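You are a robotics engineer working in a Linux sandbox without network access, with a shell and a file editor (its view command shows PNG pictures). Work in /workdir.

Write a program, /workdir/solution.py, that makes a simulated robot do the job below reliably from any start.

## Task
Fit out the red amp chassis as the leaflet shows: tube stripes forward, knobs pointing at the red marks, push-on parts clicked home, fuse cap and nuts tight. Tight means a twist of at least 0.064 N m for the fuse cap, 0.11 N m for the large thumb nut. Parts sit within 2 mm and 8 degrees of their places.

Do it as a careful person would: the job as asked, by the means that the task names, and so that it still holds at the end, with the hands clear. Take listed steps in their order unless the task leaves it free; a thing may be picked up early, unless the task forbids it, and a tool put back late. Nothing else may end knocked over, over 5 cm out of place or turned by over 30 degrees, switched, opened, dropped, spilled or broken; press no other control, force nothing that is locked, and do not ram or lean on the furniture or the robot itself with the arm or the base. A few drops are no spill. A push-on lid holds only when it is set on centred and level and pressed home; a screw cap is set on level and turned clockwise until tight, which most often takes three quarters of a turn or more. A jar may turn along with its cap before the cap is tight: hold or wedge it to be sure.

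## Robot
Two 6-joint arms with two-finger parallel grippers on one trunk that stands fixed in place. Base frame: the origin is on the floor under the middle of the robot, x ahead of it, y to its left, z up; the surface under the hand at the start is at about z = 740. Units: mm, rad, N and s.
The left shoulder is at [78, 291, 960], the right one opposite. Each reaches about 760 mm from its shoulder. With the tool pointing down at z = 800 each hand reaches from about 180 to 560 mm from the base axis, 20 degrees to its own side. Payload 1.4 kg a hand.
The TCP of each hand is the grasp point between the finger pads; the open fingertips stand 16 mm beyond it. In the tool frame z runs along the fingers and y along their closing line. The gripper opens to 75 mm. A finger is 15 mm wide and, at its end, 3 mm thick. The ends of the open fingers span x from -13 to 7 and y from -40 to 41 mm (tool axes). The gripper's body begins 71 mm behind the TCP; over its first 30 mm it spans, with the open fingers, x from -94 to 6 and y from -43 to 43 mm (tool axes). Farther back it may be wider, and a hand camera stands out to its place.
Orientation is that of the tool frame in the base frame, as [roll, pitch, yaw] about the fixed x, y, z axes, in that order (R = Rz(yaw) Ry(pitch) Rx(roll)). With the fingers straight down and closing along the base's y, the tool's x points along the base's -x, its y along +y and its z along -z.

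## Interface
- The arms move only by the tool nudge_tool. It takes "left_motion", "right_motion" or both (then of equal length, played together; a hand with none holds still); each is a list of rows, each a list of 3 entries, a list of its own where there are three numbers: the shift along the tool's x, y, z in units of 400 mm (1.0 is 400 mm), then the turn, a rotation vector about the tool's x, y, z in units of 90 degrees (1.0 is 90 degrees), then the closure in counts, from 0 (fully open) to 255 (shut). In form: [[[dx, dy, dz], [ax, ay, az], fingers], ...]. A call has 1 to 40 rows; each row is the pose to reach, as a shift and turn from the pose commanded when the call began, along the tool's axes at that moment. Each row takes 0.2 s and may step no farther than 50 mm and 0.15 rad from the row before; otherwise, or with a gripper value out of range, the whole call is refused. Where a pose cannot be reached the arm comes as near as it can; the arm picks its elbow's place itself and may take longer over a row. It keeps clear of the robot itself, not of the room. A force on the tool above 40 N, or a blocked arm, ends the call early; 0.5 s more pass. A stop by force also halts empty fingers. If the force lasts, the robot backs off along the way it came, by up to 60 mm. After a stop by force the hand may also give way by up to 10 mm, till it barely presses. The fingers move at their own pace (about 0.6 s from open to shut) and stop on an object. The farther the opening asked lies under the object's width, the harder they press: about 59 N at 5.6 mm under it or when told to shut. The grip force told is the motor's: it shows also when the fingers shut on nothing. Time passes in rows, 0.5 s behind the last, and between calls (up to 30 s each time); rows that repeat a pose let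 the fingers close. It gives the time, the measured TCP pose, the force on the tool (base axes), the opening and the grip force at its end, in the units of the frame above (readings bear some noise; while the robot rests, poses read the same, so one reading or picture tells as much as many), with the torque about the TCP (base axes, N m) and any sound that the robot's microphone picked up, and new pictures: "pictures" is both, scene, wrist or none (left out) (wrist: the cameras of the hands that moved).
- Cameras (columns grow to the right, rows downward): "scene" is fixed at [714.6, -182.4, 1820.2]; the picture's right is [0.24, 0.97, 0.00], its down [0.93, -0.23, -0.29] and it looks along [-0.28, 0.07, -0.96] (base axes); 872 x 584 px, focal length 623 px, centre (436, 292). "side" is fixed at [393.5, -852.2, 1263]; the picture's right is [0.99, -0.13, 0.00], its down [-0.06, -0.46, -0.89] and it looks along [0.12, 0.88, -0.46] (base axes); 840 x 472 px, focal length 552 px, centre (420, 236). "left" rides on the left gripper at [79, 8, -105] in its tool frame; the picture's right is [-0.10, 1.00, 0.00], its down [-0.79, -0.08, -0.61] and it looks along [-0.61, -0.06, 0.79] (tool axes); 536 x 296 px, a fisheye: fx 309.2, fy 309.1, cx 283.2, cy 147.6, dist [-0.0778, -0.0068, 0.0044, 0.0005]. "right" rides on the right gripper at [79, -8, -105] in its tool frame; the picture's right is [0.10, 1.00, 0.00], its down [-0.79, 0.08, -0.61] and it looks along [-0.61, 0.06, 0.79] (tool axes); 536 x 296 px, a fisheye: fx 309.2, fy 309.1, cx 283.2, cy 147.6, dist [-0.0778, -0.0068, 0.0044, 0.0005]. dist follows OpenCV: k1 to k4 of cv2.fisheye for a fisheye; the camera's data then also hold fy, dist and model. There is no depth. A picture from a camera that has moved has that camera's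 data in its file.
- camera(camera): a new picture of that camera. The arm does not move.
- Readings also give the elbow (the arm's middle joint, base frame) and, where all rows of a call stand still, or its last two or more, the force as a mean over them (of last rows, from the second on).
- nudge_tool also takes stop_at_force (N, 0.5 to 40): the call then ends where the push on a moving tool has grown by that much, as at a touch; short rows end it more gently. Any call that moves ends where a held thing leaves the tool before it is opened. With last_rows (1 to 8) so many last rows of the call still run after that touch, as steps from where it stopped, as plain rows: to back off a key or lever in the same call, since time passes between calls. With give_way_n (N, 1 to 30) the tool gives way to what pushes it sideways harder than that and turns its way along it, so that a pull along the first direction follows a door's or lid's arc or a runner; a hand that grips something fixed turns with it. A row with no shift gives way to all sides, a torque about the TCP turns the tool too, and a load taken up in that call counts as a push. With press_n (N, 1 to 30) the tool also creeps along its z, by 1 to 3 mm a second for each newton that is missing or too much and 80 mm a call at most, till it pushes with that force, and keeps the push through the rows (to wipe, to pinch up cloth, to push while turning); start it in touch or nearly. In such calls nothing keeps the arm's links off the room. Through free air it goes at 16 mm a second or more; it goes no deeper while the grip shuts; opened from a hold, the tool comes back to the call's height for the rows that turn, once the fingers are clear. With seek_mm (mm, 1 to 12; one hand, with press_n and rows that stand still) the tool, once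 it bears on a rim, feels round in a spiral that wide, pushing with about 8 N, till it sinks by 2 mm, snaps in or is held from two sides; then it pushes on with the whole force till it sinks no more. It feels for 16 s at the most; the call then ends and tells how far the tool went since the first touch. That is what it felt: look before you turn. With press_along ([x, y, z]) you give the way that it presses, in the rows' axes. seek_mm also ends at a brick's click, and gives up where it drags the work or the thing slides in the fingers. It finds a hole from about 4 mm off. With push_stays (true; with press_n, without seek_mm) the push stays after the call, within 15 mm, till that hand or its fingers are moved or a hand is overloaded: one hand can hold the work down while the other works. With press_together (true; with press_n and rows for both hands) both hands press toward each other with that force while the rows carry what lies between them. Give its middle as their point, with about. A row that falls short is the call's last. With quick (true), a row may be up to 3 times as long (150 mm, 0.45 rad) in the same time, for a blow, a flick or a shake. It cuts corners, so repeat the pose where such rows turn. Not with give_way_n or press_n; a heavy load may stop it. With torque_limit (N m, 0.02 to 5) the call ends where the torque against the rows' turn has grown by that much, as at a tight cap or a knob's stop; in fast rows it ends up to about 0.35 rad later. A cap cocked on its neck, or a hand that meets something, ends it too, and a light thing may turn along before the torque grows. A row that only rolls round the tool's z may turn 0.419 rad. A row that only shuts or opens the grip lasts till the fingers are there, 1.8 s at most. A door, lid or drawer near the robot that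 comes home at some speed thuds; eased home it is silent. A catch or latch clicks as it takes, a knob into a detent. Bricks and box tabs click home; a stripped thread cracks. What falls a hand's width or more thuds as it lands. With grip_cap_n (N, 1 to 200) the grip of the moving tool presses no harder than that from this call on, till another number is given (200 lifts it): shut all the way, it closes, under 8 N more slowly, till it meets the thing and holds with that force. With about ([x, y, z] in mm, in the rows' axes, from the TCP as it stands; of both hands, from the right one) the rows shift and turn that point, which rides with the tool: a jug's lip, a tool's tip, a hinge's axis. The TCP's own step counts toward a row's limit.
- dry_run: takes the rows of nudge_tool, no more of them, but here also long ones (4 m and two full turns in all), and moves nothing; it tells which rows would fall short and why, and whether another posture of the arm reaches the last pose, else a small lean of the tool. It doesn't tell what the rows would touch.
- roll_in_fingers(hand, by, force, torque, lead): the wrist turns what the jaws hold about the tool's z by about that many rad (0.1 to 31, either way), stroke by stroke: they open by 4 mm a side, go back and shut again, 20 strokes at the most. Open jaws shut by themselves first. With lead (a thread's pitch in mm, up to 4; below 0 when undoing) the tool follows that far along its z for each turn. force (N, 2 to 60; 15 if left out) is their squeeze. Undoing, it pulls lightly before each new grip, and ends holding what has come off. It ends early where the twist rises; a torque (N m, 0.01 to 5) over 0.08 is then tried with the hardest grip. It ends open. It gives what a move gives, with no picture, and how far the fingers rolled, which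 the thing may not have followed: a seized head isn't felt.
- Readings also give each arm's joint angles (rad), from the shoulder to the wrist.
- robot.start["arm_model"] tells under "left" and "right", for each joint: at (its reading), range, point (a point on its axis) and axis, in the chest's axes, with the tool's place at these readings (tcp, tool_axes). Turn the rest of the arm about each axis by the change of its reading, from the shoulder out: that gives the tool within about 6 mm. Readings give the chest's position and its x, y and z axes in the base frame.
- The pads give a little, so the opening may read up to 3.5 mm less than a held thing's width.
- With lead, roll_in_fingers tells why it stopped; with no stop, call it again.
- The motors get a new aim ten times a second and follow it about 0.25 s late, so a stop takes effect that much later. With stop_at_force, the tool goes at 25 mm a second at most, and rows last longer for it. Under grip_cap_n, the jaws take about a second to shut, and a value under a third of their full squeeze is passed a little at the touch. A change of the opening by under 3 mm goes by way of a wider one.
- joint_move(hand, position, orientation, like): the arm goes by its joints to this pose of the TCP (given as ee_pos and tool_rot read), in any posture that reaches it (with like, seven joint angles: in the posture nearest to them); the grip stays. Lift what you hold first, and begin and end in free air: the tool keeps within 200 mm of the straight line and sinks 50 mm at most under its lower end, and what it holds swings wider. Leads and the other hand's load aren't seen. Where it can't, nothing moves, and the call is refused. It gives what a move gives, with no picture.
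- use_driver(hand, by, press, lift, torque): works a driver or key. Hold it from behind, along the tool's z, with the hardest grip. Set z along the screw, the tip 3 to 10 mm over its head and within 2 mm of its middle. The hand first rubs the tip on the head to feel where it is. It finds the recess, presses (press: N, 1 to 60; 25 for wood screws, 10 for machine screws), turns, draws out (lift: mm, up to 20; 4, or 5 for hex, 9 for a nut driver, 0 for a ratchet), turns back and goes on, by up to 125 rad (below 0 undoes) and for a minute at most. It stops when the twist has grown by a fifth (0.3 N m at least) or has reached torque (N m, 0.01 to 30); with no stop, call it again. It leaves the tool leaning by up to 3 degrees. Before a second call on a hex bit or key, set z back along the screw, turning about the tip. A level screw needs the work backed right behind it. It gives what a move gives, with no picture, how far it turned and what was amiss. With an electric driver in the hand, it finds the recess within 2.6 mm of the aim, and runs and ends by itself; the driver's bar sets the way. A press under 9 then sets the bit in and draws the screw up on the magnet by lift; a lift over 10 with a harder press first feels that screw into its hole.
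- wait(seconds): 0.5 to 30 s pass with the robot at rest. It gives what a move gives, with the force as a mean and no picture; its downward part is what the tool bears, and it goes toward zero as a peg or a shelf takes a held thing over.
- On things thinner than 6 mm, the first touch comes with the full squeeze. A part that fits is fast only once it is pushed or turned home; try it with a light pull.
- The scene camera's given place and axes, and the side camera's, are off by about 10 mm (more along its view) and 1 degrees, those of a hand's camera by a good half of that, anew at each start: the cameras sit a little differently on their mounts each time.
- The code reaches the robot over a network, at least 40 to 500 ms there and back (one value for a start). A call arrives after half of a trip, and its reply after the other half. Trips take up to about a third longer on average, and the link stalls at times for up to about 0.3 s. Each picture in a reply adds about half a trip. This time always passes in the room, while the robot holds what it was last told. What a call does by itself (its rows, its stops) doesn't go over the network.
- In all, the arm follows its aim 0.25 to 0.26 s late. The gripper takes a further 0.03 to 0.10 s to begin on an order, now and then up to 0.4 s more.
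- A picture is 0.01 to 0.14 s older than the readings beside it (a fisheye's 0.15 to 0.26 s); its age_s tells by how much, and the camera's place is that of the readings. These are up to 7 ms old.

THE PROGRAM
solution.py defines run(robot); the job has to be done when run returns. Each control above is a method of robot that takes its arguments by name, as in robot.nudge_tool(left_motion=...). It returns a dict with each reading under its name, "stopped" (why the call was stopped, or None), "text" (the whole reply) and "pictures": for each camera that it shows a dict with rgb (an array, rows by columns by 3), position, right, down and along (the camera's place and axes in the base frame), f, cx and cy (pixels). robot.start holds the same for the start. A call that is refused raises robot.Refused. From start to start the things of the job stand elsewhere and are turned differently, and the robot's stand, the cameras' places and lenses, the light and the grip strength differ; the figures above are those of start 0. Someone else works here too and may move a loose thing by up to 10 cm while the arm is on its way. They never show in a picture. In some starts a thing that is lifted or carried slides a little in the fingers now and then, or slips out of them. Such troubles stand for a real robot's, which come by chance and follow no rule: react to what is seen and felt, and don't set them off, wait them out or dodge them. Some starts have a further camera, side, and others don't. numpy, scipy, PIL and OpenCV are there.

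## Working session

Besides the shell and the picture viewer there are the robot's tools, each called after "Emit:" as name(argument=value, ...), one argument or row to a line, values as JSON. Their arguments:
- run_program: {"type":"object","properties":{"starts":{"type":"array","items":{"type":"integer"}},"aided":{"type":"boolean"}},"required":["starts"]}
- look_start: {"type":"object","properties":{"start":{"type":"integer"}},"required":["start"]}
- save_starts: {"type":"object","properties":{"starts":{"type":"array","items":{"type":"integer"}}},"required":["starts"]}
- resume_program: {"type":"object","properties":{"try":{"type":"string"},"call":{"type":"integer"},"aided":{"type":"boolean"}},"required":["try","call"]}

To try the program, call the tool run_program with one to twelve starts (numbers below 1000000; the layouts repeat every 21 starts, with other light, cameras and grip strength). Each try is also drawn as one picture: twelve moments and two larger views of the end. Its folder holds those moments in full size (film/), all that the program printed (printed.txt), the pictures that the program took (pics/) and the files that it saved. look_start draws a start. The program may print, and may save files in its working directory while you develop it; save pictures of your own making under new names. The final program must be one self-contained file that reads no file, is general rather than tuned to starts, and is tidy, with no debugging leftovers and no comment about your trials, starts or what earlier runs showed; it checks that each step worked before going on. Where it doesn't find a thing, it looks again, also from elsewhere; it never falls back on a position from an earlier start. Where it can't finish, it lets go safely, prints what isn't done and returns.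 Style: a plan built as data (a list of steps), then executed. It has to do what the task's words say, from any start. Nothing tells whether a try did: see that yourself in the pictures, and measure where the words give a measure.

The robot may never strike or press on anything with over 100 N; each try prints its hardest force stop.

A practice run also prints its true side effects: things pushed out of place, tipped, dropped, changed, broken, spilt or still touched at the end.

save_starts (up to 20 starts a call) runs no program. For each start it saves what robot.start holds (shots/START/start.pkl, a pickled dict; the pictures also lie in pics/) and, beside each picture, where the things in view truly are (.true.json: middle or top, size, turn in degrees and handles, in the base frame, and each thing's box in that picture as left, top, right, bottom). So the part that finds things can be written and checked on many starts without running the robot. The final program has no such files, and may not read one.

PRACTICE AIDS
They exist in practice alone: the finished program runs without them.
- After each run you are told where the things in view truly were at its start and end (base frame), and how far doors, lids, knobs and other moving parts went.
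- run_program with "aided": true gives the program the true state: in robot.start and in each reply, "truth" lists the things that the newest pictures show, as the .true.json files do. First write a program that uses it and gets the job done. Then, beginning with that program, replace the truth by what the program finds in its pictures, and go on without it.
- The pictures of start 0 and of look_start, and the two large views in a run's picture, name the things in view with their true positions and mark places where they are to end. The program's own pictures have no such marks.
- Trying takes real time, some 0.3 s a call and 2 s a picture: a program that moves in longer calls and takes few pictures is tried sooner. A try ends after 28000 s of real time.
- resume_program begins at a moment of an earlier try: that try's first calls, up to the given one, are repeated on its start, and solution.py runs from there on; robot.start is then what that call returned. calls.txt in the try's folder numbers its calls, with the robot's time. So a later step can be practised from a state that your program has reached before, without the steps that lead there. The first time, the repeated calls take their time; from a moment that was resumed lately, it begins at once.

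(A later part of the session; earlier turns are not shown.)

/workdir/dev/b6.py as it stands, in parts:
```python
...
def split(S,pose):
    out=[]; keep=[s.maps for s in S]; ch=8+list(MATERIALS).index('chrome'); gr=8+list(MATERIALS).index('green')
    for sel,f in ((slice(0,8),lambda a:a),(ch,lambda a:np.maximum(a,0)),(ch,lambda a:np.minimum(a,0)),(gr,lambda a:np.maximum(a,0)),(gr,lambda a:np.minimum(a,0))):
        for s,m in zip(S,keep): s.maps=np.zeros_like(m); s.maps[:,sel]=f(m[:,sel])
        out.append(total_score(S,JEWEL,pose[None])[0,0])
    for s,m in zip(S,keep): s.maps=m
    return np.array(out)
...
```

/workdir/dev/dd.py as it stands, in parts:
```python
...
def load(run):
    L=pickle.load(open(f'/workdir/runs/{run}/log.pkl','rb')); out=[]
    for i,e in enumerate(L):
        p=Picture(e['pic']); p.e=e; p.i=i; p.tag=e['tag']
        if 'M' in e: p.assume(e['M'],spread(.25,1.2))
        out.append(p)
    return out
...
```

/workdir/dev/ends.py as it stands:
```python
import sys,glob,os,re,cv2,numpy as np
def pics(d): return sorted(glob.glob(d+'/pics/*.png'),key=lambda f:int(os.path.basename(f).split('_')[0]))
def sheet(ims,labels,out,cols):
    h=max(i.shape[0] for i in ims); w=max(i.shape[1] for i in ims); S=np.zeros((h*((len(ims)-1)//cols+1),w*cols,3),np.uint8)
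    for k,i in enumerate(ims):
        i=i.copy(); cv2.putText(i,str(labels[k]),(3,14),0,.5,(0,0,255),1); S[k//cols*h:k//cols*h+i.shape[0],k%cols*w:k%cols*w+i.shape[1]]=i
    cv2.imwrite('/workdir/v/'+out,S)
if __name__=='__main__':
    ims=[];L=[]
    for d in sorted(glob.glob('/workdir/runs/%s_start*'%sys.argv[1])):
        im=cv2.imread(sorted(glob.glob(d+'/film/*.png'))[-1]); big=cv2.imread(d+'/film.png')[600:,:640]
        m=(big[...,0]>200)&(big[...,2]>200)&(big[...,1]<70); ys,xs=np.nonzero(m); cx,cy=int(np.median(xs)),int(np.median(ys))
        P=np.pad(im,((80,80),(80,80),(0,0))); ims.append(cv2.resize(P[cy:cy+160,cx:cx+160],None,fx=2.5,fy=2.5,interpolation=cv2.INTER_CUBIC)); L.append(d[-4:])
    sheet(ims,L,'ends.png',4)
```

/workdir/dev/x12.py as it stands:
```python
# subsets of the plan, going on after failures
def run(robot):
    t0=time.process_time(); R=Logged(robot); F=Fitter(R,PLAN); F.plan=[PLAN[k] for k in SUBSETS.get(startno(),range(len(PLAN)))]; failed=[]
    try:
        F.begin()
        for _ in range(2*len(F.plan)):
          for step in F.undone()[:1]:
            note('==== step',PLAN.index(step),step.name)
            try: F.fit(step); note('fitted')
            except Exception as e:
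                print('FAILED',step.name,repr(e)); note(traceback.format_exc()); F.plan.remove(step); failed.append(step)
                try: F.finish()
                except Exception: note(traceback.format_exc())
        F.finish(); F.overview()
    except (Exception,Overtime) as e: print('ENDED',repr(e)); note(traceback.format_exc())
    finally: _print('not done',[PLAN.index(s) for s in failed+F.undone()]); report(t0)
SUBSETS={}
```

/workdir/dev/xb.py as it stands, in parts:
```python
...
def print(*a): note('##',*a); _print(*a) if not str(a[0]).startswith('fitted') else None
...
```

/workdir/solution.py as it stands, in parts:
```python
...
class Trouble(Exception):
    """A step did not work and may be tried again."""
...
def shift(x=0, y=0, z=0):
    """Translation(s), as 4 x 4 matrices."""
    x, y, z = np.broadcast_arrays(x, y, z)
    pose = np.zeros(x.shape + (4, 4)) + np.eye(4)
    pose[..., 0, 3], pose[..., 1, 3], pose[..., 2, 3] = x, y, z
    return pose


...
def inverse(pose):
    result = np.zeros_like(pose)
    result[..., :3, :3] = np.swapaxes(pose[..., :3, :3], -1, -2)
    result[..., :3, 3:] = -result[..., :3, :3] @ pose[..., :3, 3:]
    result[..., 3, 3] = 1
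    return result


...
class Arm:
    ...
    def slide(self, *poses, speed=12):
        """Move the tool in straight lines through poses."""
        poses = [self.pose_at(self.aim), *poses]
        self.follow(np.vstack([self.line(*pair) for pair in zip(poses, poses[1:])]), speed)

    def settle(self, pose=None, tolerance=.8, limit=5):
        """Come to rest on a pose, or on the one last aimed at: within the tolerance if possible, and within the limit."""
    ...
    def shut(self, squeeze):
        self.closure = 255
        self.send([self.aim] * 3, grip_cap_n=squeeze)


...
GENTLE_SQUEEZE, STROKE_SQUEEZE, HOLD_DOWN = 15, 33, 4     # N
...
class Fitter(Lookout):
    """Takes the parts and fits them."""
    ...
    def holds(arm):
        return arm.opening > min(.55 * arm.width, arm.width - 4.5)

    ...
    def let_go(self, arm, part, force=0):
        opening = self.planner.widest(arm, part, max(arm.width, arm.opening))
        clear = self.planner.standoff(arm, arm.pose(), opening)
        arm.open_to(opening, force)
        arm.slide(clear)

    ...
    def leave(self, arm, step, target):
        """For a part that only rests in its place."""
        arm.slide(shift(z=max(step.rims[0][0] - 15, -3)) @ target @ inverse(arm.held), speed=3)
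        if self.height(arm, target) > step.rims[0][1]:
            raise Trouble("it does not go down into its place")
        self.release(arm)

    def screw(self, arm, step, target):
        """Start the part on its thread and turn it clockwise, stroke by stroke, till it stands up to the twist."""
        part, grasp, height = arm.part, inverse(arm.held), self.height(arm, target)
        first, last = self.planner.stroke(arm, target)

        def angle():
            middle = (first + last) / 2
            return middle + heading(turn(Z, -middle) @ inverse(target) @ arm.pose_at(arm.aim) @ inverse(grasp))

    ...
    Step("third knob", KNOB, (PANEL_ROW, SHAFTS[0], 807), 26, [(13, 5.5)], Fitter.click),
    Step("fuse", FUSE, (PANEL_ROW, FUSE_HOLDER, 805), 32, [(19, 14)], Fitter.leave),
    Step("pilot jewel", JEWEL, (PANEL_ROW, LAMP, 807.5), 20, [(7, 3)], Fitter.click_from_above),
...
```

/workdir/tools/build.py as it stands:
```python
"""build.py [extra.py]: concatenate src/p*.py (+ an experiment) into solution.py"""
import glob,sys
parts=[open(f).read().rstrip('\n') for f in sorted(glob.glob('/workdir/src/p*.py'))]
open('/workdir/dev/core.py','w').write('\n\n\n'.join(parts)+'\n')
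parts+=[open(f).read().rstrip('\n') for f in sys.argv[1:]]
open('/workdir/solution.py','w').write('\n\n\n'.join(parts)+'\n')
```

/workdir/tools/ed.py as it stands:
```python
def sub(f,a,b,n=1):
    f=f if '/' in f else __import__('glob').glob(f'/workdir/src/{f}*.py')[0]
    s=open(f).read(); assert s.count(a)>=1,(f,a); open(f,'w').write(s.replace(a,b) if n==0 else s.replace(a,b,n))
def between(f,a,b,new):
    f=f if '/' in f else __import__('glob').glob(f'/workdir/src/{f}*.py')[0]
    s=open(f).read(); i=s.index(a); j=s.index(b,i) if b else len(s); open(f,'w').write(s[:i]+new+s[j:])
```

View /workdir/v/fz.png

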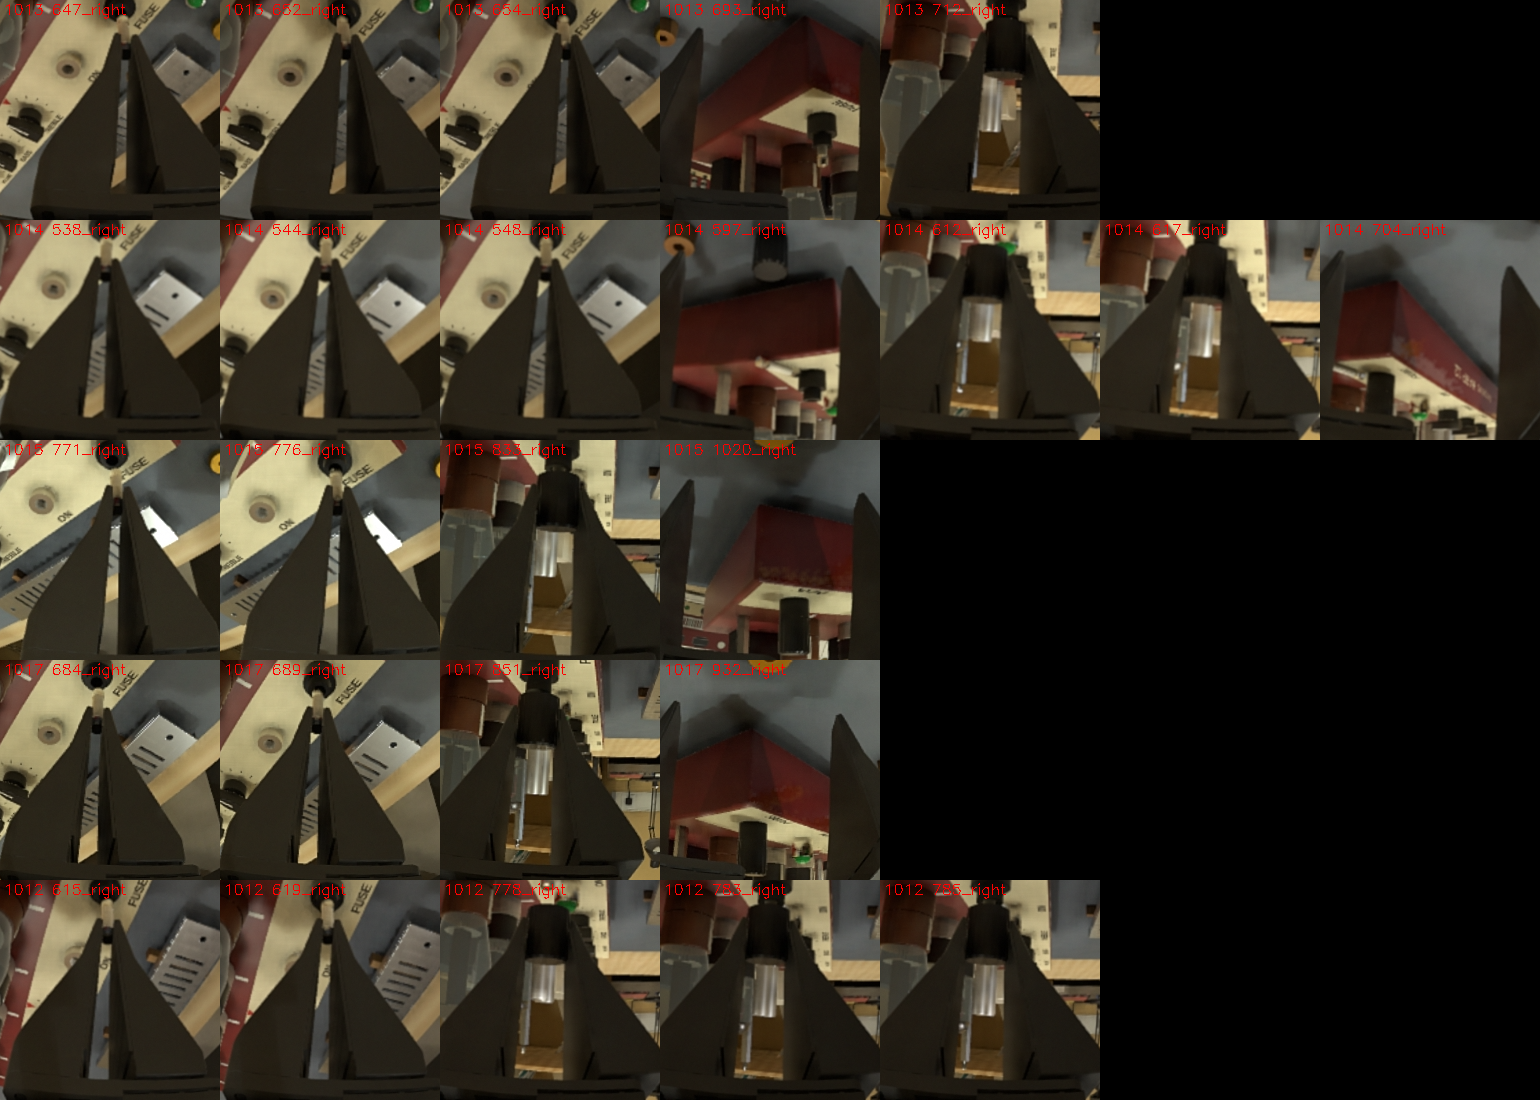

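View /workdir/v/ends.png

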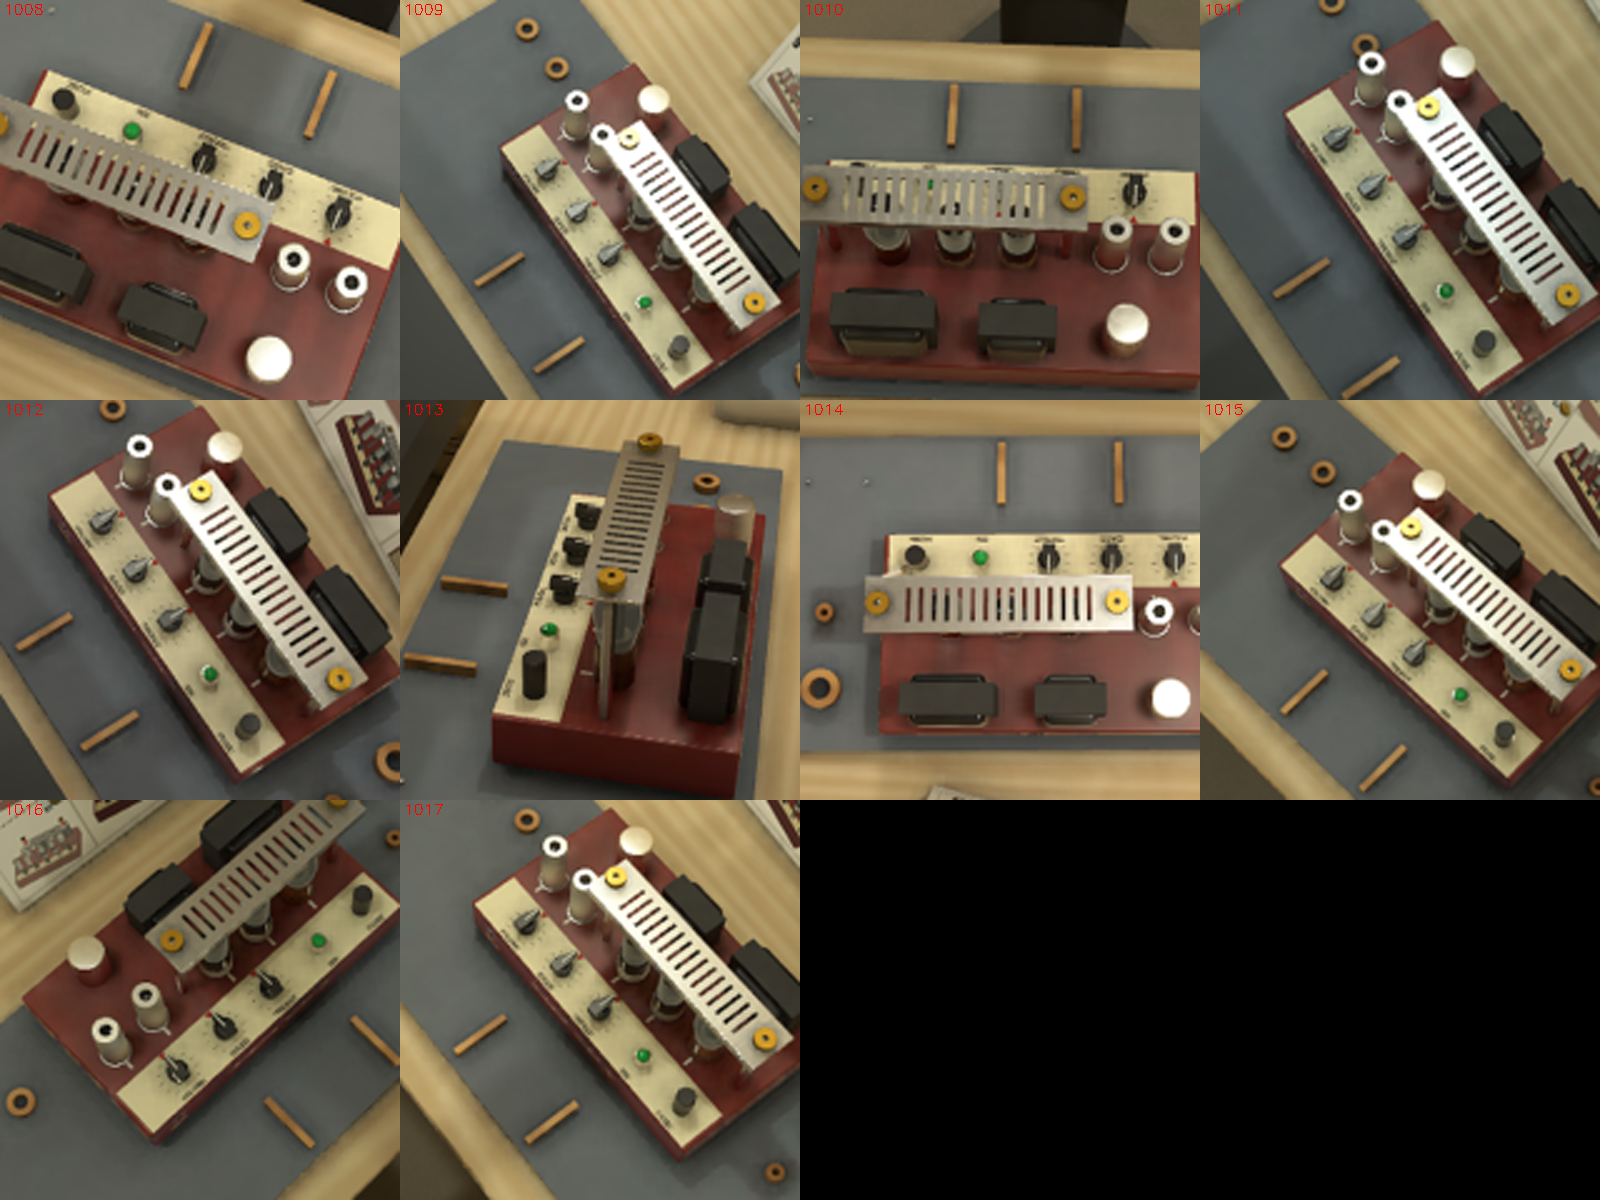

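```bash
cd /workdir; cat > /tmp/e.py <<'EOF'
from ed import *
sub('p9','''    def screw(self, arm, step, target):''','''    def leave_standing(self, arm, step, target):
        """For a thin part, which topples if it has missed its hole: let go, then feel whether it still stands there."""
        part, grasp = arm.part, inverse(arm.held)
        self.leave(arm, step, target)
        hand = shift(z=1 + (target - part.pose)[Z, 3]) @ part.pose @ grasp
        arm.slide(hand)
        arm.settle(hand, limit=12)
        arm.shut(GENTLE_SQUEEZE)
        standing = self.holds(arm)
        self.let_go(arm, part)
        if not standing:
            self.world.parts.remove(part)
            raise Trouble("it does not stand in its place")

    def screw(self, arm, step, target):''')
sub('p9','[(19, 14)], Fitter.leave)','[(19, 14)], Fitter.leave_standing)')
EOF
PYTHONPATH=tools python3 /tmp/e.py; cat > dev/s1.py <<'EOF'
SUBSETS={n:[10] for n in range(330,700)}; CAP_S=450
_probe=Fitter.probe; INJECTED=[]
def probe(self,arm,target,rim,sunk):
    if not INJECTED and int(round(abs(self.robot.start['right_ee_pos'][0])*10))%3==0:
        INJECTED.append(1); print('INJECTED miss'); target=shift(7,-7.5)@target
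    return _probe(self,arm,target,rim,sunk)
Fitter.probe=probe
EOF
python3 tools/build.py dev/xb.py dev/x12.py dev/s1.py && python3 -m py_compile solution.py; grep -c leave_standing solution.py
cat > dev/fz2.py <<'EOF'
import json,cv2,numpy as np,os
from ends import pics,sheet
ims=[];L=[]
for n,(x,y,a,b) in {1015:(510,95,780,833),1017:(560,-5,693,851)}.items():
    P=np.array([x-68,y-135,828.]);row=[]
    for f in pics('/workdir/runs/033_start%d'%n):
        k=int(os.path.basename(f).split('_')[0])
        if 'scene' in f or not a<k<b: continue
        j=json.load(open(f[:-3]+'json'));v=np.array([j['right'],j['down'],j['along']])@(P-j['position'])
        r=np.hypot(*v[:2]);t=np.arctan2(r,v[2]);t*=1-.078*t*t;u=j['cx']+309*t*v[0]/r;w=j['cy']+309*t*v[1]/r
        if -10<u<546 and -10<w<300: row.append((np.linalg.norm(v),f,int(u),int(w)))
    row=sorted(row)[:10]
    for _,f,u,w in row:
        im=np.pad(cv2.imread(f),((80,80),(80,80),(0,0)))[w+20:w+140,u+20:u+140]; ims.append(cv2.convertScaleAbs(cv2.resize(im,None,fx=2,fy=2,interpolation=cv2.INTER_CUBIC),alpha=1.4));L.append('%d %s'%(n,os.path.basename(f)[:3]))
    for _ in range(10-len(row)): ims.append(np.zeros((240,240,3),np.uint8));L.append('')
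sheet(ims,L,'fz.png',5)
EOF
cd dev; python3 fz2.py
```

```text
2
```

Emit:
run_program(
  starts=[360,361,362,363,364,365,366,367,368],
  aided=true,
)

```text
start 360: the program ran to its end; ended at 221 s after 96 calls; force stops 0; side effects: none; picture: runs/034_start360/film.png
truly, at the start (base frame, mm): amp chassis middle [408.0, 27.0, 841.0], turned -91.0 degrees; ceramic fuse middle [385.0, -240.0, 765.0], turned -90.0 degrees; tube guard middle [243.0, -5.0, 766.0], turned -90.0 degrees; small preamp tube middle [435.0, 254.0, 766.0], turned -172.0 degrees; tube shield middle [518.0, 228.0, 782.0], turned -88.0 degrees; small preamp tube middle [421.0, 342.0, 777.0], turned 77.0 degrees; tube shield middle [338.0, 329.0, 782.0], turned -106.0 degrees; black power tube middle [535.0, -219.0, 783.0], turned 130.0 degrees; black power tube middle [446.0, -391.0, 759.0], turned -56.0 degrees; brown rectifier tube middle [411.0, -389.0, 761.0], turned 0.0 degrees; pointer knob middle [251.0, 171.0, 759.0], turned -89.0 degrees; pointer knob middle [314.0, 254.0, 759.0], turned -153.0 degrees; pointer knob middle [246.0, 290.0, 759.0], turned 108.0 degrees; green pilot jewel middle [570.0, -329.0, 748.0], turned 54.0 degrees; fuse cap middle [349.0, -204.0, 760.0], turned -106.0 degrees; large thumb nut middle [247.0, -150.0, 754.0], turned 128.0 degrees
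truly, at the end (base frame, mm): amp chassis middle [408.0, 27.0, 841.0], turned -91.0 degrees; ceramic fuse middle [337.0, -107.0, 821.0], turned -82.0 degrees; tube guard middle [243.0, -5.0, 766.0], turned -90.0 degrees; small preamp tube middle [435.0, 254.0, 766.0], turned -172.0 degrees; tube shield middle [518.0, 228.0, 782.0], turned -88.0 degrees; small preamp tube middle [421.0, 342.0, 777.0], turned 77.0 degrees; tube shield middle [338.0, 329.0, 782.0], turned -106.0 degrees; black power tube middle [535.0, -219.0, 783.0], turned 130.0 degrees; black power tube middle [446.0, -391.0, 759.0], turned -56.0 degrees; brown rectifier tube middle [411.0, -389.0, 761.0], turned 0.0 degrees; pointer knob middle [251.0, 171.0, 759.0], turned -89.0 degrees; pointer knob middle [314.0, 254.0, 759.0], turned -153.0 degrees; pointer knob middle [246.0, 290.0, 759.0], turned 108.0 degrees; green pilot jewel middle [570.0, -329.0, 748.0], turned 54.0 degrees; fuse cap middle [349.0, -204.0, 760.0], turned -106.0 degrees; large thumb nut middle [247.0, -150.0, 754.0], turned 128.0 degrees
not done []
cpu 38 s, 37 pictures, 96 calls, 221 s, 383 MB

start 361: the program ran to its end; ended at 225 s after 95 calls; force stops 0; side effects: none; picture: runs/034_start361/film.png
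truly, at the start (base frame, mm): amp chassis middle [410.0, 45.0, 841.0], turned -90.0 degrees; ceramic fuse middle [385.0, -190.0, 765.0], turned -90.0 degrees; tube guard middle [243.0, 45.0, 766.0], turned -90.0 degrees; small preamp tube middle [446.0, 308.0, 777.0], turned -178.0 degrees; tube shield middle [447.0, 448.0, 773.0], turned 92.0 degrees; small preamp tube middle [456.0, 389.0, 777.0], turned -157.0 degrees; tube shield middle [317.0, 446.0, 773.0], turned -153.0 degrees; black power tube middle [460.0, -190.0, 794.0], turned -90.0 degrees; black power tube middle [460.0, -265.0, 794.0], turned -90.0 degrees; brown rectifier tube middle [396.0, -310.0, 766.0], turned 125.0 degrees; pointer knob middle [217.0, 275.0, 759.0], turned -125.0 degrees; pointer knob middle [320.0, 335.0, 759.0], turned -126.0 degrees; pointer knob middle [236.0, 352.0, 759.0], turned 127.0 degrees; green pilot jewel middle [548.0, -157.0, 749.0], turned -13.0 degrees; fuse cap middle [331.0, -246.0, 760.0], turned -84.0 degrees; large thumb nut middle [210.0, -101.0, 754.0], turned 149.0 degrees
truly, at the end (base frame, mm): amp chassis middle [410.0, 45.0, 841.0], turned -90.0 degrees; ceramic fuse middle [342.0, -90.0, 821.0], turned 56.0 degrees; tube guard middle [243.0, 45.0, 766.0], turned -90.0 degrees; small preamp tube middle [446.0, 308.0, 777.0], turned -178.0 degrees; tube shield middle [447.0, 448.0, 773.0], turned 92.0 degrees; small preamp tube middle [456.0, 389.0, 777.0], turned -157.0 degrees; tube shield middle [317.0, 446.0, 773.0], turned -153.0 degrees; black power tube middle [460.0, -190.0, 794.0], turned -90.0 degrees; black power tube middle [460.0, -265.0, 794.0], turned -90.0 degrees; brown rectifier tube middle [396.0, -310.0, 766.0], turned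 125.0 degrees; pointer knob middle [217.0, 275.0, 759.0], turned -125.0 degrees; pointer knob middle [320.0, 335.0, 759.0], turned -126.0 degrees; pointer knob middle [236.0, 352.0, 759.0], turned 127.0 degrees; green pilot jewel middle [548.0, -157.0, 749.0], turned -13.0 degrees; fuse cap middle [331.0, -246.0, 760.0], turned -84.0 degrees; large thumb nut middle [210.0, -101.0, 754.0], turned 149.0 degrees
not done []
cpu 43 s, 35 pictures, 95 calls, 225 s, 393 MB

start 362: the program ran to its end; ended at 225 s after 96 calls; force stops 0; side effects: none; picture: runs/034_start362/film.png
truly, at the start (base frame, mm): amp chassis middle [410.0, 45.0, 841.0], turned -90.0 degrees; ceramic fuse middle [385.0, -190.0, 765.0], turned -89.0 degrees; tube guard middle [243.0, 45.0, 766.0], turned -90.0 degrees; small preamp tube middle [401.0, 267.0, 777.0], turned -61.0 degrees; tube shield middle [493.0, 358.0, 782.0], turned 138.0 degrees; small preamp tube middle [417.0, 327.0, 777.0], turned -124.0 degrees; tube shield middle [587.0, 358.0, 773.0], turned -59.0 degrees; black power tube middle [580.0, -182.0, 755.0], turned 90.0 degrees; black power tube middle [387.0, -224.0, 764.0], turned -130.0 degrees; brown rectifier tube middle [350.0, -345.0, 758.0], turned 116.0 degrees; pointer knob middle [263.0, 251.0, 759.0], turned -125.0 degrees; pointer knob middle [282.0, 300.0, 759.0], turned -90.0 degrees; pointer knob middle [305.0, 497.0, 750.0], turned -31.0 degrees; green pilot jewel middle [281.0, -111.0, 758.0], turned 176.0 degrees; fuse cap middle [312.0, -152.0, 760.0], turned -19.0 degrees; large thumb nut middle [238.0, -104.0, 754.0], turned -174.0 degrees
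truly, at the end (base frame, mm): amp chassis middle [410.0, 45.0, 841.0], turned -90.0 degrees; ceramic fuse middle [342.0, -90.0, 821.0], turned 69.0 degrees; tube guard middle [243.0, 45.0, 766.0], turned -90.0 degrees; small preamp tube middle [401.0, 267.0, 777.0], turned -61.0 degrees; tube shield middle [493.0, 358.0, 782.0], turned 138.0 degrees; small preamp tube middle [417.0, 327.0, 777.0], turned -124.0 degrees; tube shield middle [587.0, 358.0, 773.0], turned -59.0 degrees; black power tube middle [580.0, -182.0, 755.0], turned 90.0 degrees; black power tube middle [387.0, -224.0, 764.0], turned -130.0 degrees; brown rectifier tube middle [350.0, -345.0, 758.0], turned 116.0 degrees; pointer knob middle [263.0, 251.0, 759.0], turned -125.0 degrees; pointer knob middle [282.0, 300.0, 759.0], turned -90.0 degrees; pointer knob middle [305.0, 497.0, 750.0], turned -31.0 degrees; green pilot jewel middle [281.0, -111.0, 758.0], turned 176.0 degrees; fuse cap middle [312.0, -152.0, 760.0], turned -19.0 degrees; large thumb nut middle [238.0, -104.0, 754.0], turned -174.0 degrees
not done []
cpu 34 s, 36 pictures, 96 calls, 224 s, 391 MB

start 363: the program ran to its end; ended at 225 s after 99 calls; force stops 0; side effects: none; picture: runs/034_start363/film.png
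truly, at the start (base frame, mm): amp chassis middle [460.0, -55.0, 841.0], turned -90.0 degrees; ceramic fuse middle [435.0, -290.0, 765.0], turned -90.0 degrees; tube guard middle [293.0, -55.0, 766.0], turned -90.0 degrees; small preamp tube middle [485.0, 218.0, 777.0], turned 10.0 degrees; tube shield middle [540.0, 213.0, 782.0], turned -27.0 degrees; small preamp tube middle [485.0, 347.0, 768.0], turned 113.0 degrees; tube shield middle [431.0, 349.0, 773.0], turned 16.0 degrees; black power tube middle [544.0, -282.0, 792.0], turned -25.0 degrees; black power tube middle [562.0, -338.0, 792.0], turned -6.0 degrees; brown rectifier tube middle [415.0, -404.0, 767.0], turned -102.0 degrees; pointer knob middle [350.0, 168.0, 759.0], turned -111.0 degrees; pointer knob middle [295.0, 208.0, 759.0], turned 154.0 degrees; pointer knob middle [317.0, 350.0, 750.0], turned 31.0 degrees; green pilot jewel middle [287.0, -350.0, 758.0], turned -54.0 degrees; fuse cap middle [391.0, -263.0, 760.0], turned -117.0 degrees; large thumb nut middle [265.0, -244.0, 754.0], turned 37.0 degrees
truly, at the end (base frame, mm): amp chassis middle [460.0, -55.0, 841.0], turned -90.0 degrees; tube guard middle [293.0, -55.0, 766.0], turned -90.0 degrees; small preamp tube middle [485.0, 218.0, 777.0], turned 10.0 degrees; tube shield middle [540.0, 213.0, 782.0], turned -27.0 degrees; small preamp tube middle [485.0, 347.0, 768.0], turned 113.0 degrees; tube shield middle [431.0, 349.0, 773.0], turned 16.0 degrees; black power tube middle [544.0, -282.0, 792.0], turned -25.0 degrees; black power tube middle [562.0, -338.0, 792.0], turned -6.0 degrees; brown rectifier tube middle [415.0, -404.0, 767.0], turned -102.0 degrees; pointer knob middle [350.0, 168.0, 759.0], turned -111.0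 degrees; pointer knob middle [295.0, 208.0, 759.0], turned 154.0 degrees; pointer knob middle [317.0, 350.0, 750.0], turned 31.0 degrees; green pilot jewel middle [287.0, -350.0, 758.0], turned -54.0 degrees; fuse cap middle [391.0, -263.0, 760.0], turned -117.0 degrees; large thumb nut middle [265.0, -244.0, 754.0], turned 37.0 degrees; large thumb nut middle [323.0, -275.0, 754.0], turned -60.0 degrees
not done []
cpu 37 s, 36 pictures, 99 calls, 225 s, 398 MB

start 364: the program ran to its end; ended at 252 s after 98 calls; force stops 0; side effects: none; picture: runs/034_start364/film.png
truly, at the start (base frame, mm): amp chassis middle [510.0, 95.0, 841.0], turned -90.0 degrees; ceramic fuse middle [485.0, -140.0, 765.0], turned -90.0 degrees; tube guard middle [343.0, 95.0, 766.0], turned -90.0 degrees; small preamp tube middle [516.0, 333.0, 777.0], turned 180.0 degrees; tube shield middle [654.0, 292.0, 754.0], turned -119.0 degrees; small preamp tube middle [536.0, 452.0, 777.0], turned 98.0 degrees; tube shield middle [433.0, 495.0, 773.0], turned -151.0 degrees; black power tube middle [597.0, -164.0, 792.0], turned 83.0 degrees; black power tube middle [642.0, -241.0, 783.0], turned -2.0 degrees; brown rectifier tube middle [456.0, -324.0, 758.0], turned 49.0 degrees; pointer knob middle [278.0, 300.0, 750.0], turned -175.0 degrees; pointer knob middle [362.0, 324.0, 759.0], turned -156.0 degrees; pointer knob middle [276.0, 369.0, 751.0], turned -100.0 degrees; green pilot jewel middle [411.0, -297.0, 749.0], turned 3.0 degrees; fuse cap middle [450.0, -129.0, 760.0], turned -109.0 degrees; large thumb nut middle [356.0, -88.0, 754.0], turned -61.0 degrees
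truly, at the end (base frame, mm): amp chassis middle [510.0, 95.0, 841.0], turned -90.0 degrees; tube guard middle [343.0, 95.0, 766.0], turned -90.0 degrees; small preamp tube middle [516.0, 333.0, 777.0], turned 180.0 degrees; tube shield middle [654.0, 292.0, 754.0], turned -119.0 degrees; small preamp tube middle [536.0, 452.0, 777.0], turned 98.0 degrees; tube shield middle [433.0, 495.0, 773.0], turned -151.0 degrees; black power tube middle [597.0, -164.0, 792.0], turned 83.0 degrees; black power tube middle [642.0, -241.0, 783.0], turned -2.0 degrees; brown rectifier tube middle [456.0, -324.0, 758.0], turned 49.0 degrees; pointer knob middle [278.0, 300.0, 750.0], turned -175.0 degrees; pointer knob middle [362.0, 324.0, 759.0], turned -156.0 degrees; pointer knob middle [276.0, 369.0, 751.0], turned -100.0 degrees; green pilot jewel middle [411.0, -297.0, 749.0], turned 3.0 degrees; fuse cap middle [450.0, -129.0, 760.0], turned -109.0 degrees; large thumb nut middle [356.0, -88.0, 754.0], turned -61.0 degrees; large thumb nut middle [393.0, -165.0, 754.0], turned 112.0 degrees
not done []
cpu 36 s, 36 pictures, 98 calls, 251 s, 392 MB

start 365: the program ran to its end; ended at 452 s after 180 calls; force stops 0; side effects: amp fuse is still touched; picture: runs/034_start365/film.png
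truly, at the start (base frame, mm): amp chassis middle [560.0, -5.0, 841.0], turned -90.0 degrees; ceramic fuse middle [535.0, -240.0, 765.0], turned -90.0 degrees; tube guard middle [393.0, -5.0, 766.0], turned -90.0 degrees; small preamp tube middle [621.0, 235.0, 777.0], turned -111.0 degrees; tube shield middle [560.0, 227.0, 782.0], turned -90.0 degrees; small preamp tube middle [587.0, 341.0, 777.0], turned -43.0 degrees; tube shield middle [468.0, 331.0, 782.0], turned -70.0 degrees; black power tube middle [610.0, -240.0, 794.0], turned -90.0 degrees; black power tube middle [661.0, -344.0, 792.0], turned -161.0 degrees; brown rectifier tube middle [565.0, -367.0, 766.0], turned 160.0 degrees; pointer knob middle [366.0, 215.0, 759.0], turned -47.0 degrees; pointer knob middle [509.0, 262.0, 759.0], turned 68.0 degrees; pointer knob middle [420.0, 372.0, 751.0], turned 156.0 degrees; green pilot jewel middle [686.0, -171.0, 749.0], turned 133.0 degrees; fuse cap middle [425.0, -276.0, 760.0], turned 61.0 degrees; large thumb nut middle [360.0, -169.0, 754.0], turned -159.0 degrees
truly, at the end (base frame, mm): amp chassis middle [560.0, -5.0, 841.0], turned -90.0 degrees; ceramic fuse middle [414.0, -320.0, 783.0], turned -123.0 degrees; tube guard middle [393.0, -5.0, 766.0], turned -90.0 degrees; small preamp tube middle [621.0, 235.0, 777.0], turned -111.0 degrees; tube shield middle [560.0, 227.0, 782.0], turned -90.0 degrees; small preamp tube middle [587.0, 341.0, 777.0], turned -43.0 degrees; tube shield middle [468.0, 331.0, 782.0], turned -70.0 degrees; black power tube middle [610.0, -240.0, 794.0], turned -90.0 degrees; black power tube middle [661.0, -344.0, 792.0], turned -161.0 degrees; brown rectifier tube middle [565.0, -367.0, 766.0], turned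 160.0 degrees; pointer knob middle [366.0, 215.0, 759.0], turned -47.0 degrees; pointer knob middle [509.0, 262.0, 759.0], turned 68.0 degrees; pointer knob middle [420.0, 372.0, 751.0], turned 156.0 degrees; green pilot jewel middle [686.0, -171.0, 749.0], turned 133.0 degrees; fuse cap middle [425.0, -276.0, 760.0], turned 61.0 degrees; large thumb nut middle [360.0, -169.0, 754.0], turned -159.0 degrees
INJECTED miss
fuse: it does not stand in its place
fuse: it did not come up in the fingers
fuse: it did not come up in the fingers
ENDED Overtime()
not done [10]
cpu 65 s, 53 pictures, 180 calls, 452 s, 392 MB

start 366: the program ran to its end; ended at 240 s after 101 calls; force stops 0; side effects: none; picture: runs/034_start366/film.png
truly, at the start (base frame, mm): amp chassis middle [560.0, -5.0, 841.0], turned -90.0 degrees; tube guard middle [393.0, -5.0, 766.0], turned -90.0 degrees; small preamp tube middle [588.0, 265.0, 777.0], turned -86.0 degrees; tube shield middle [736.0, 160.0, 773.0], turned -162.0 degrees; small preamp tube middle [570.0, 332.0, 777.0], turned 27.0 degrees; tube shield middle [484.0, 197.0, 782.0], turned 112.0 degrees; black power tube middle [693.0, -285.0, 783.0], turned -102.0 degrees; black power tube middle [709.0, -324.0, 756.0], turned -109.0 degrees; brown rectifier tube middle [511.0, -345.0, 767.0], turned 57.0 degrees; pointer knob middle [389.0, 194.0, 759.0], turned 84.0 degrees; pointer knob middle [365.0, 248.0, 759.0], turned 13.0 degrees; pointer knob middle [395.0, 318.0, 759.0], turned 10.0 degrees; green pilot jewel middle [716.0, -298.0, 748.0], turned -25.0 degrees; fuse cap middle [437.0, -291.0, 760.0], turned 49.0 degrees; large thumb nut middle [417.0, -217.0, 754.0], turned 142.0 degrees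; large thumb nut middle [373.0, -245.0, 754.0], turned 117.0 degrees
truly, at the end (base frame, mm): amp chassis middle [560.0, -5.0, 841.0], turned -90.0 degrees; tube guard middle [393.0, -5.0, 766.0], turned -90.0 degrees; small preamp tube middle [588.0, 265.0, 777.0], turned -86.0 degrees; tube shield middle [736.0, 160.0, 773.0], turned -162.0 degrees; small preamp tube middle [570.0, 332.0, 777.0], turned 27.0 degrees; tube shield middle [484.0, 197.0, 782.0], turned 112.0 degrees; black power tube middle [693.0, -285.0, 783.0], turned -102.0 degrees; black power tube middle [709.0, -324.0, 756.0], turned -109.0 degrees; brown rectifier tube middle [511.0, -345.0, 767.0], turned 57.0 degrees; pointer knob middle [389.0, 194.0, 759.0], turned 84.0 degrees; pointer knob middle [365.0, 248.0, 759.0], turned 13.0 degrees; pointer knob middle [395.0, 318.0, 759.0], turned 10.0 degrees; green pilot jewel middle [716.0, -298.0, 748.0], turned -25.0 degrees; fuse cap middle [437.0, -291.0, 760.0], turned 49.0 degrees; large thumb nut middle [417.0, -217.0, 754.0], turned 142.0 degrees; large thumb nut middle [373.0, -245.0, 754.0], turned 117.0 degrees
not done []
cpu 44 s, 37 pictures, 101 calls, 239 s, 391 MB

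start 367: the program ran to its end; ended at 260 s after 102 calls; force stops 0; side effects: none; picture: runs/034_start367/film.png
truly, at the start (base frame, mm): amp chassis middle [510.0, -5.0, 841.0], turned -90.0 degrees; ceramic fuse middle [485.0, -240.0, 765.0], turned -90.0 degrees; tube guard middle [343.0, -5.0, 766.0], turned -90.0 degrees; small preamp tube middle [582.0, 195.0, 759.0], turned 47.0 degrees; tube shield middle [402.0, 314.0, 782.0], turned 126.0 degrees; small preamp tube middle [524.0, 260.0, 777.0], turned -19.0 degrees; tube shield middle [586.0, 329.0, 782.0], turned 165.0 degrees; black power tube middle [631.0, -276.0, 783.0], turned 171.0 degrees; black power tube middle [644.0, -337.0, 783.0], turned 3.0 degrees; brown rectifier tube middle [588.0, -439.0, 758.0], turned 121.0 degrees; pointer knob middle [355.0, 180.0, 759.0], turned 40.0 degrees; pointer knob middle [424.0, 206.0, 759.0], turned -134.0 degrees; pointer knob middle [351.0, 274.0, 759.0], turned 112.0 degrees; green pilot jewel middle [524.0, -377.0, 749.0], turned 88.0 degrees; fuse cap middle [428.0, -201.0, 760.0], turned 2.0 degrees; large thumb nut middle [388.0, -185.0, 754.0], turned 94.0 degrees
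truly, at the end (base frame, mm): amp chassis middle [510.0, -5.0, 841.0], turned -90.0 degrees; tube guard middle [343.0, -5.0, 766.0], turned -90.0 degrees; small preamp tube middle [582.0, 195.0, 759.0], turned 47.0 degrees; tube shield middle [402.0, 314.0, 782.0], turned 126.0 degrees; small preamp tube middle [524.0, 260.0, 777.0], turned -19.0 degrees; tube shield middle [586.0, 329.0, 782.0], turned 165.0 degrees; black power tube middle [631.0, -276.0, 783.0], turned 171.0 degrees; black power tube middle [644.0, -337.0, 783.0], turned 3.0 degrees; brown rectifier tube middle [588.0, -439.0, 758.0], turned 121.0 degrees; pointer knob middle [355.0, 180.0, 759.0], turned 40.0 degrees; pointer knob middle [424.0, 206.0, 759.0], turned -134.0 degrees; pointer knob middle [351.0, 274.0, 759.0], turned 112.0 degrees; green pilot jewel middle [524.0, -377.0, 749.0], turned 88.0 degrees; fuse cap middle [428.0, -201.0, 760.0], turned 2.0 degrees; large thumb nut middle [388.0, -185.0, 754.0], turned 93.0 degrees; large thumb nut middle [385.0, -263.0, 754.0], turned 133.0 degrees
not done []
cpu 33 s, 37 pictures, 102 calls, 259 s, 393 MB

start 368: the program ran to its end; ended at 254 s after 101 calls; force stops 0; side effects: none; picture: runs/034_start368/film.png
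truly, at the start (base frame, mm): amp chassis middle [560.0, 45.0, 841.0], turned -90.0 degrees; ceramic fuse middle [535.0, -190.0, 765.0], turned -90.0 degrees; tube guard middle [393.0, 45.0, 766.0], turned -90.0 degrees; small preamp tube middle [540.0, 322.0, 759.0], turned 113.0 degrees; tube shield middle [388.0, 362.0, 782.0], turned -143.0 degrees; small preamp tube middle [586.0, 421.0, 768.0], turned 91.0 degrees; tube shield middle [631.0, 319.0, 782.0], turned -14.0 degrees; black power tube middle [549.0, -155.0, 764.0], turned -104.0 degrees; black power tube middle [681.0, -239.0, 783.0], turned -142.0 degrees; brown rectifier tube middle [462.0, -227.0, 767.0], turned 47.0 degrees; pointer knob middle [354.0, 285.0, 759.0], turned -73.0 degrees; pointer knob middle [482.0, 333.0, 759.0], turned 138.0 degrees; pointer knob middle [337.0, 355.0, 750.0], turned 177.0 degrees; green pilot jewel middle [455.0, -149.0, 758.0], turned 71.0 degrees; fuse cap middle [412.0, -140.0, 760.0], turned -82.0 degrees; large thumb nut middle [372.0, -146.0, 754.0], turned -155.0 degrees
truly, at the end (base frame, mm): amp chassis middle [560.0, 45.0, 841.0], turned -90.0 degrees; tube guard middle [393.0, 45.0, 766.0], turned -90.0 degrees; small preamp tube middle [540.0, 322.0, 759.0], turned 113.0 degrees; tube shield middle [388.0, 362.0, 782.0], turned -143.0 degrees; small preamp tube middle [586.0, 421.0, 768.0], turned 91.0 degrees; tube shield middle [631.0, 319.0, 782.0], turned -14.0 degrees; black power tube middle [549.0, -155.0, 764.0], turned -104.0 degrees; black power tube middle [681.0, -239.0, 783.0], turned -142.0 degrees; brown rectifier tube middle [462.0, -227.0, 767.0], turned 47.0 degrees; pointer knob middle [354.0, 285.0, 759.0], turned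 -73.0 degrees; pointer knob middle [482.0, 333.0, 759.0], turned 138.0 degrees; pointer knob middle [337.0, 355.0, 750.0], turned 177.0 degrees; green pilot jewel middle [455.0, -149.0, 758.0], turned 71.0 degrees; fuse cap middle [412.0, -140.0, 760.0], turned -82.0 degrees; large thumb nut middle [372.0, -146.0, 754.0], turned -155.0 degrees; large thumb nut middle [370.0, -206.0, 754.0], turned 178.0 degrees
not done []
cpu 38 s, 37 pictures, 101 calls, 253 s, 391 MB
```

```bash
cd /workdir; python3 tools/build.py; cp solution.py dev/solution_034.py; diff dev/solution_033.py solution.py; cp dev/solution_033.py solution.py; for d in runs/034_*; do echo "== $d"; awk '/==== step 10/,0' $d/trace.txt | grep "height leave\|shut \|##\|fitted\|settled leave\|!!\|inspected" | cut -c1-150 | tail -12; done
```

```text
2575a2576,2589
>     def leave_standing(self, arm, step, target):
>         """For a thin part, which topples if it has missed its hole: let go, then feel whether it still stands there."""
>         part, grasp = arm.part, inverse(arm.held)
>         self.leave(arm, step, target)
>         hand = shift(z=1 + (target - part.pose)[Z, 3]) @ part.pose @ grasp
>         arm.slide(hand)
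>         arm.settle(hand, limit=12)
>         arm.shut(GENTLE_SQUEEZE)
>         standing = self.holds(arm)
>         self.let_go(arm, part)
>         if not standing:
>             self.world.parts.remove(part)
>             raise Trouble("it does not stand in its place")
> 
2685c2699
<     Step("fuse", FUSE, (PANEL_ROW, FUSE_HOLDER, 805), 32, [(19, 14)], Fitter.leave),
---
>     Step("fuse", FUSE, (PANEL_ROW, FUSE_HOLDER, 805), 32, [(19, 14)], Fitter.leave_standing),
== runs/034_start360
  66  159s inspected fuse[ -23.7 -235.   765. ] t0 y-20 -> fuse[ -24.7 -235.   765.7] t0 y-7 | true-est [-0.3 -0.  -0.7] t0 y0 score 9
  73  176s    shut 45 N open 4.8
  85  198s    height leave 3.59 xy [0.3 0.3] aim [0. 0. 4.]
  91  208s    settled leave_standing 0.1deg [ 0.1  0.3 -0.6]
  92  211s    shut 15 N open 4.9
  94  214s fitted
== runs/034_start361
  64  160s inspected fuse[ -24.6 -234.7  765. ] t0 y-42 -> fuse[ -24.6 -234.7  765.7] t0 y-25 | true-est [-0.4 -0.3 -0.7] t0 y0 score 6
  72  176s    shut 45 N open 4.8
  83  199s    height leave 4.94 xy [0.7 0.2] aim [-0.  0.  4.]
  90  212s    settled leave_standing 0.2deg [-0.4  0.2  0.4]
  91  214s    shut 15 N open 5.4
  93  217s fitted
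== runs/034_start362
  65  157s inspected fuse[ -23.9 -235.5  765. ] t0 y-23 -> fuse[ -24.4 -235.4  765.6] t0 y5 | true-est [-0.6  0.4 -0.6] t0 y1 score 7
  74  176s    shut 45 N open 4.6
  85  200s    height leave 4.49 xy [0.7 0.8] aim [0. 0. 4.]
  91  211s    settled leave_standing 0.2deg [ 0.2 -0.1 -0.3]
  92  213s    shut 15 N open 5.2
  94  216s fitted
== runs/034_start363
  64  154s inspected fuse[ -24.2 -235.   765. ] t0 y11 -> fuse[ -24.7 -235.   765.5] t0 y-23 | true-est [-0.3 -0.  -0.5] t0 y0 score 14
  71  169s    shut 45 N open 4.9
  87  201s    height leave 5.33 xy [0.4 0.9] aim [-0. -0.  4.]
  94  213s    settled leave_standing 0.2deg [-0.2  0.3 -0.3]
  95  216s    shut 15 N open 5.2
  97  218s fitted
== runs/034_start364
  65  172s inspected fuse[ -25. -235.  765.] t0 y-4 -> fuse[ -24.8 -234.9  765.5] t0 y38 | true-est [-0.2 -0.1 -0.5] t0 y0 score 10
  74  194s    shut 45 N open 4.8
  86  222s    height leave 5.39 xy [0.2 0.2] aim [-0. -0.  4.]
  93  237s    settled leave_standing 0.2deg [ 0.5 -0.   0.3]
  94  240s    shut 15 N open 5.4
  96  243s fitted
== runs/034_start365
 111  285s inspected fuse[ -93.  -136.2  809.1] t90 y90 -> fuse[ -96.1 -128.4  809.3] t90 y90 | true-est [ 42.1 -31.6  -1.3] t90 y113 score 9
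 119  306s    shut 15 N open 1.1
 121  309s ## fuse: it did not come up in the fingers
 128  326s inspected fuse[ -93.6 -128.6  810.5] t90 y90 -> fuse[ -58.3 -153.   812.1] t79 y117 | true-est [ 4.3 -7.  -4.1] t90 y113 score 5
 137  349s    shut 15 N open 5.1
 154  382s inspected fuse[ -84.4 -224.1  761.9] t48 y55 -> fuse[ -85.9 -224.1  752.7] t90 y61 | true-est [-0.1  0.1 -0.7] t90 y60 score 7
 163  404s    shut 15 N open 5.3
 165  407s ## fuse: it did not come up in the fingers
 170  421s inspected fuse[ -85.8 -224.3  752.3] t90 y60 -> fuse[ -84.2 -226.   752.4] t90 y74 | true-est [ 0.2 -0.  -0.4] t90 y73 score 8
 177  443s    shut 15 N open 5.4
 180  452s ## ENDED Overtime()
    try: F.fit(step); note('fitted')
== runs/034_start366
  65  166s inspected fuse[ -24.7 -235.2  765. ] t0 y-11 -> fuse[ -24.9 -235.   765.4] t0 y-23 | true-est [-0.1 -0.  -0.4] t0 y0 score 12
  74  184s    shut 45 N open 4.8
  89  214s    height leave 5.54 xy [0.2 0.9] aim [-0. -0.  4.]
  96  227s    settled leave_standing 0.2deg [ 0.5 -0.4  0.3]
  97  229s    shut 15 N open 5.0
  99  232s fitted
== runs/034_start367
  65  174s inspected fuse[ -24.7 -234.7  765. ] t0 y-28 -> fuse[ -24.7 -235.1  765.6] t0 y-26 | true-est [-0.3  0.1 -0.6] t0 y0 score 10
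  74  196s    shut 45 N open 4.9
  90  232s    height leave 5.00 xy [-0.9  1. ] aim [-0. -0.  4.]
  97  246s    settled leave_standing 0.2deg [-0.1 -0.2 -1.1]
  98  248s    shut 15 N open 12.6
 100  251s fitted
== runs/034_start368
  65  170s inspected fuse[ -25. -235.  765.] t0 y17 -> fuse[ -24.7 -234.9  765.4] t0 y32 | true-est [-0.3 -0.1 -0.4] t0 y0 score 9
  74  190s    shut 45 N open 4.8
  91  231s    height leave 3.33 xy [0.2 0.3] aim [-0. -0.  4.]
  96  240s    settled leave_standing 0.2deg [ 0.3 -0.1  0.5]
  97  243s    shut 15 N open 5.0
  99  246s fitted
```

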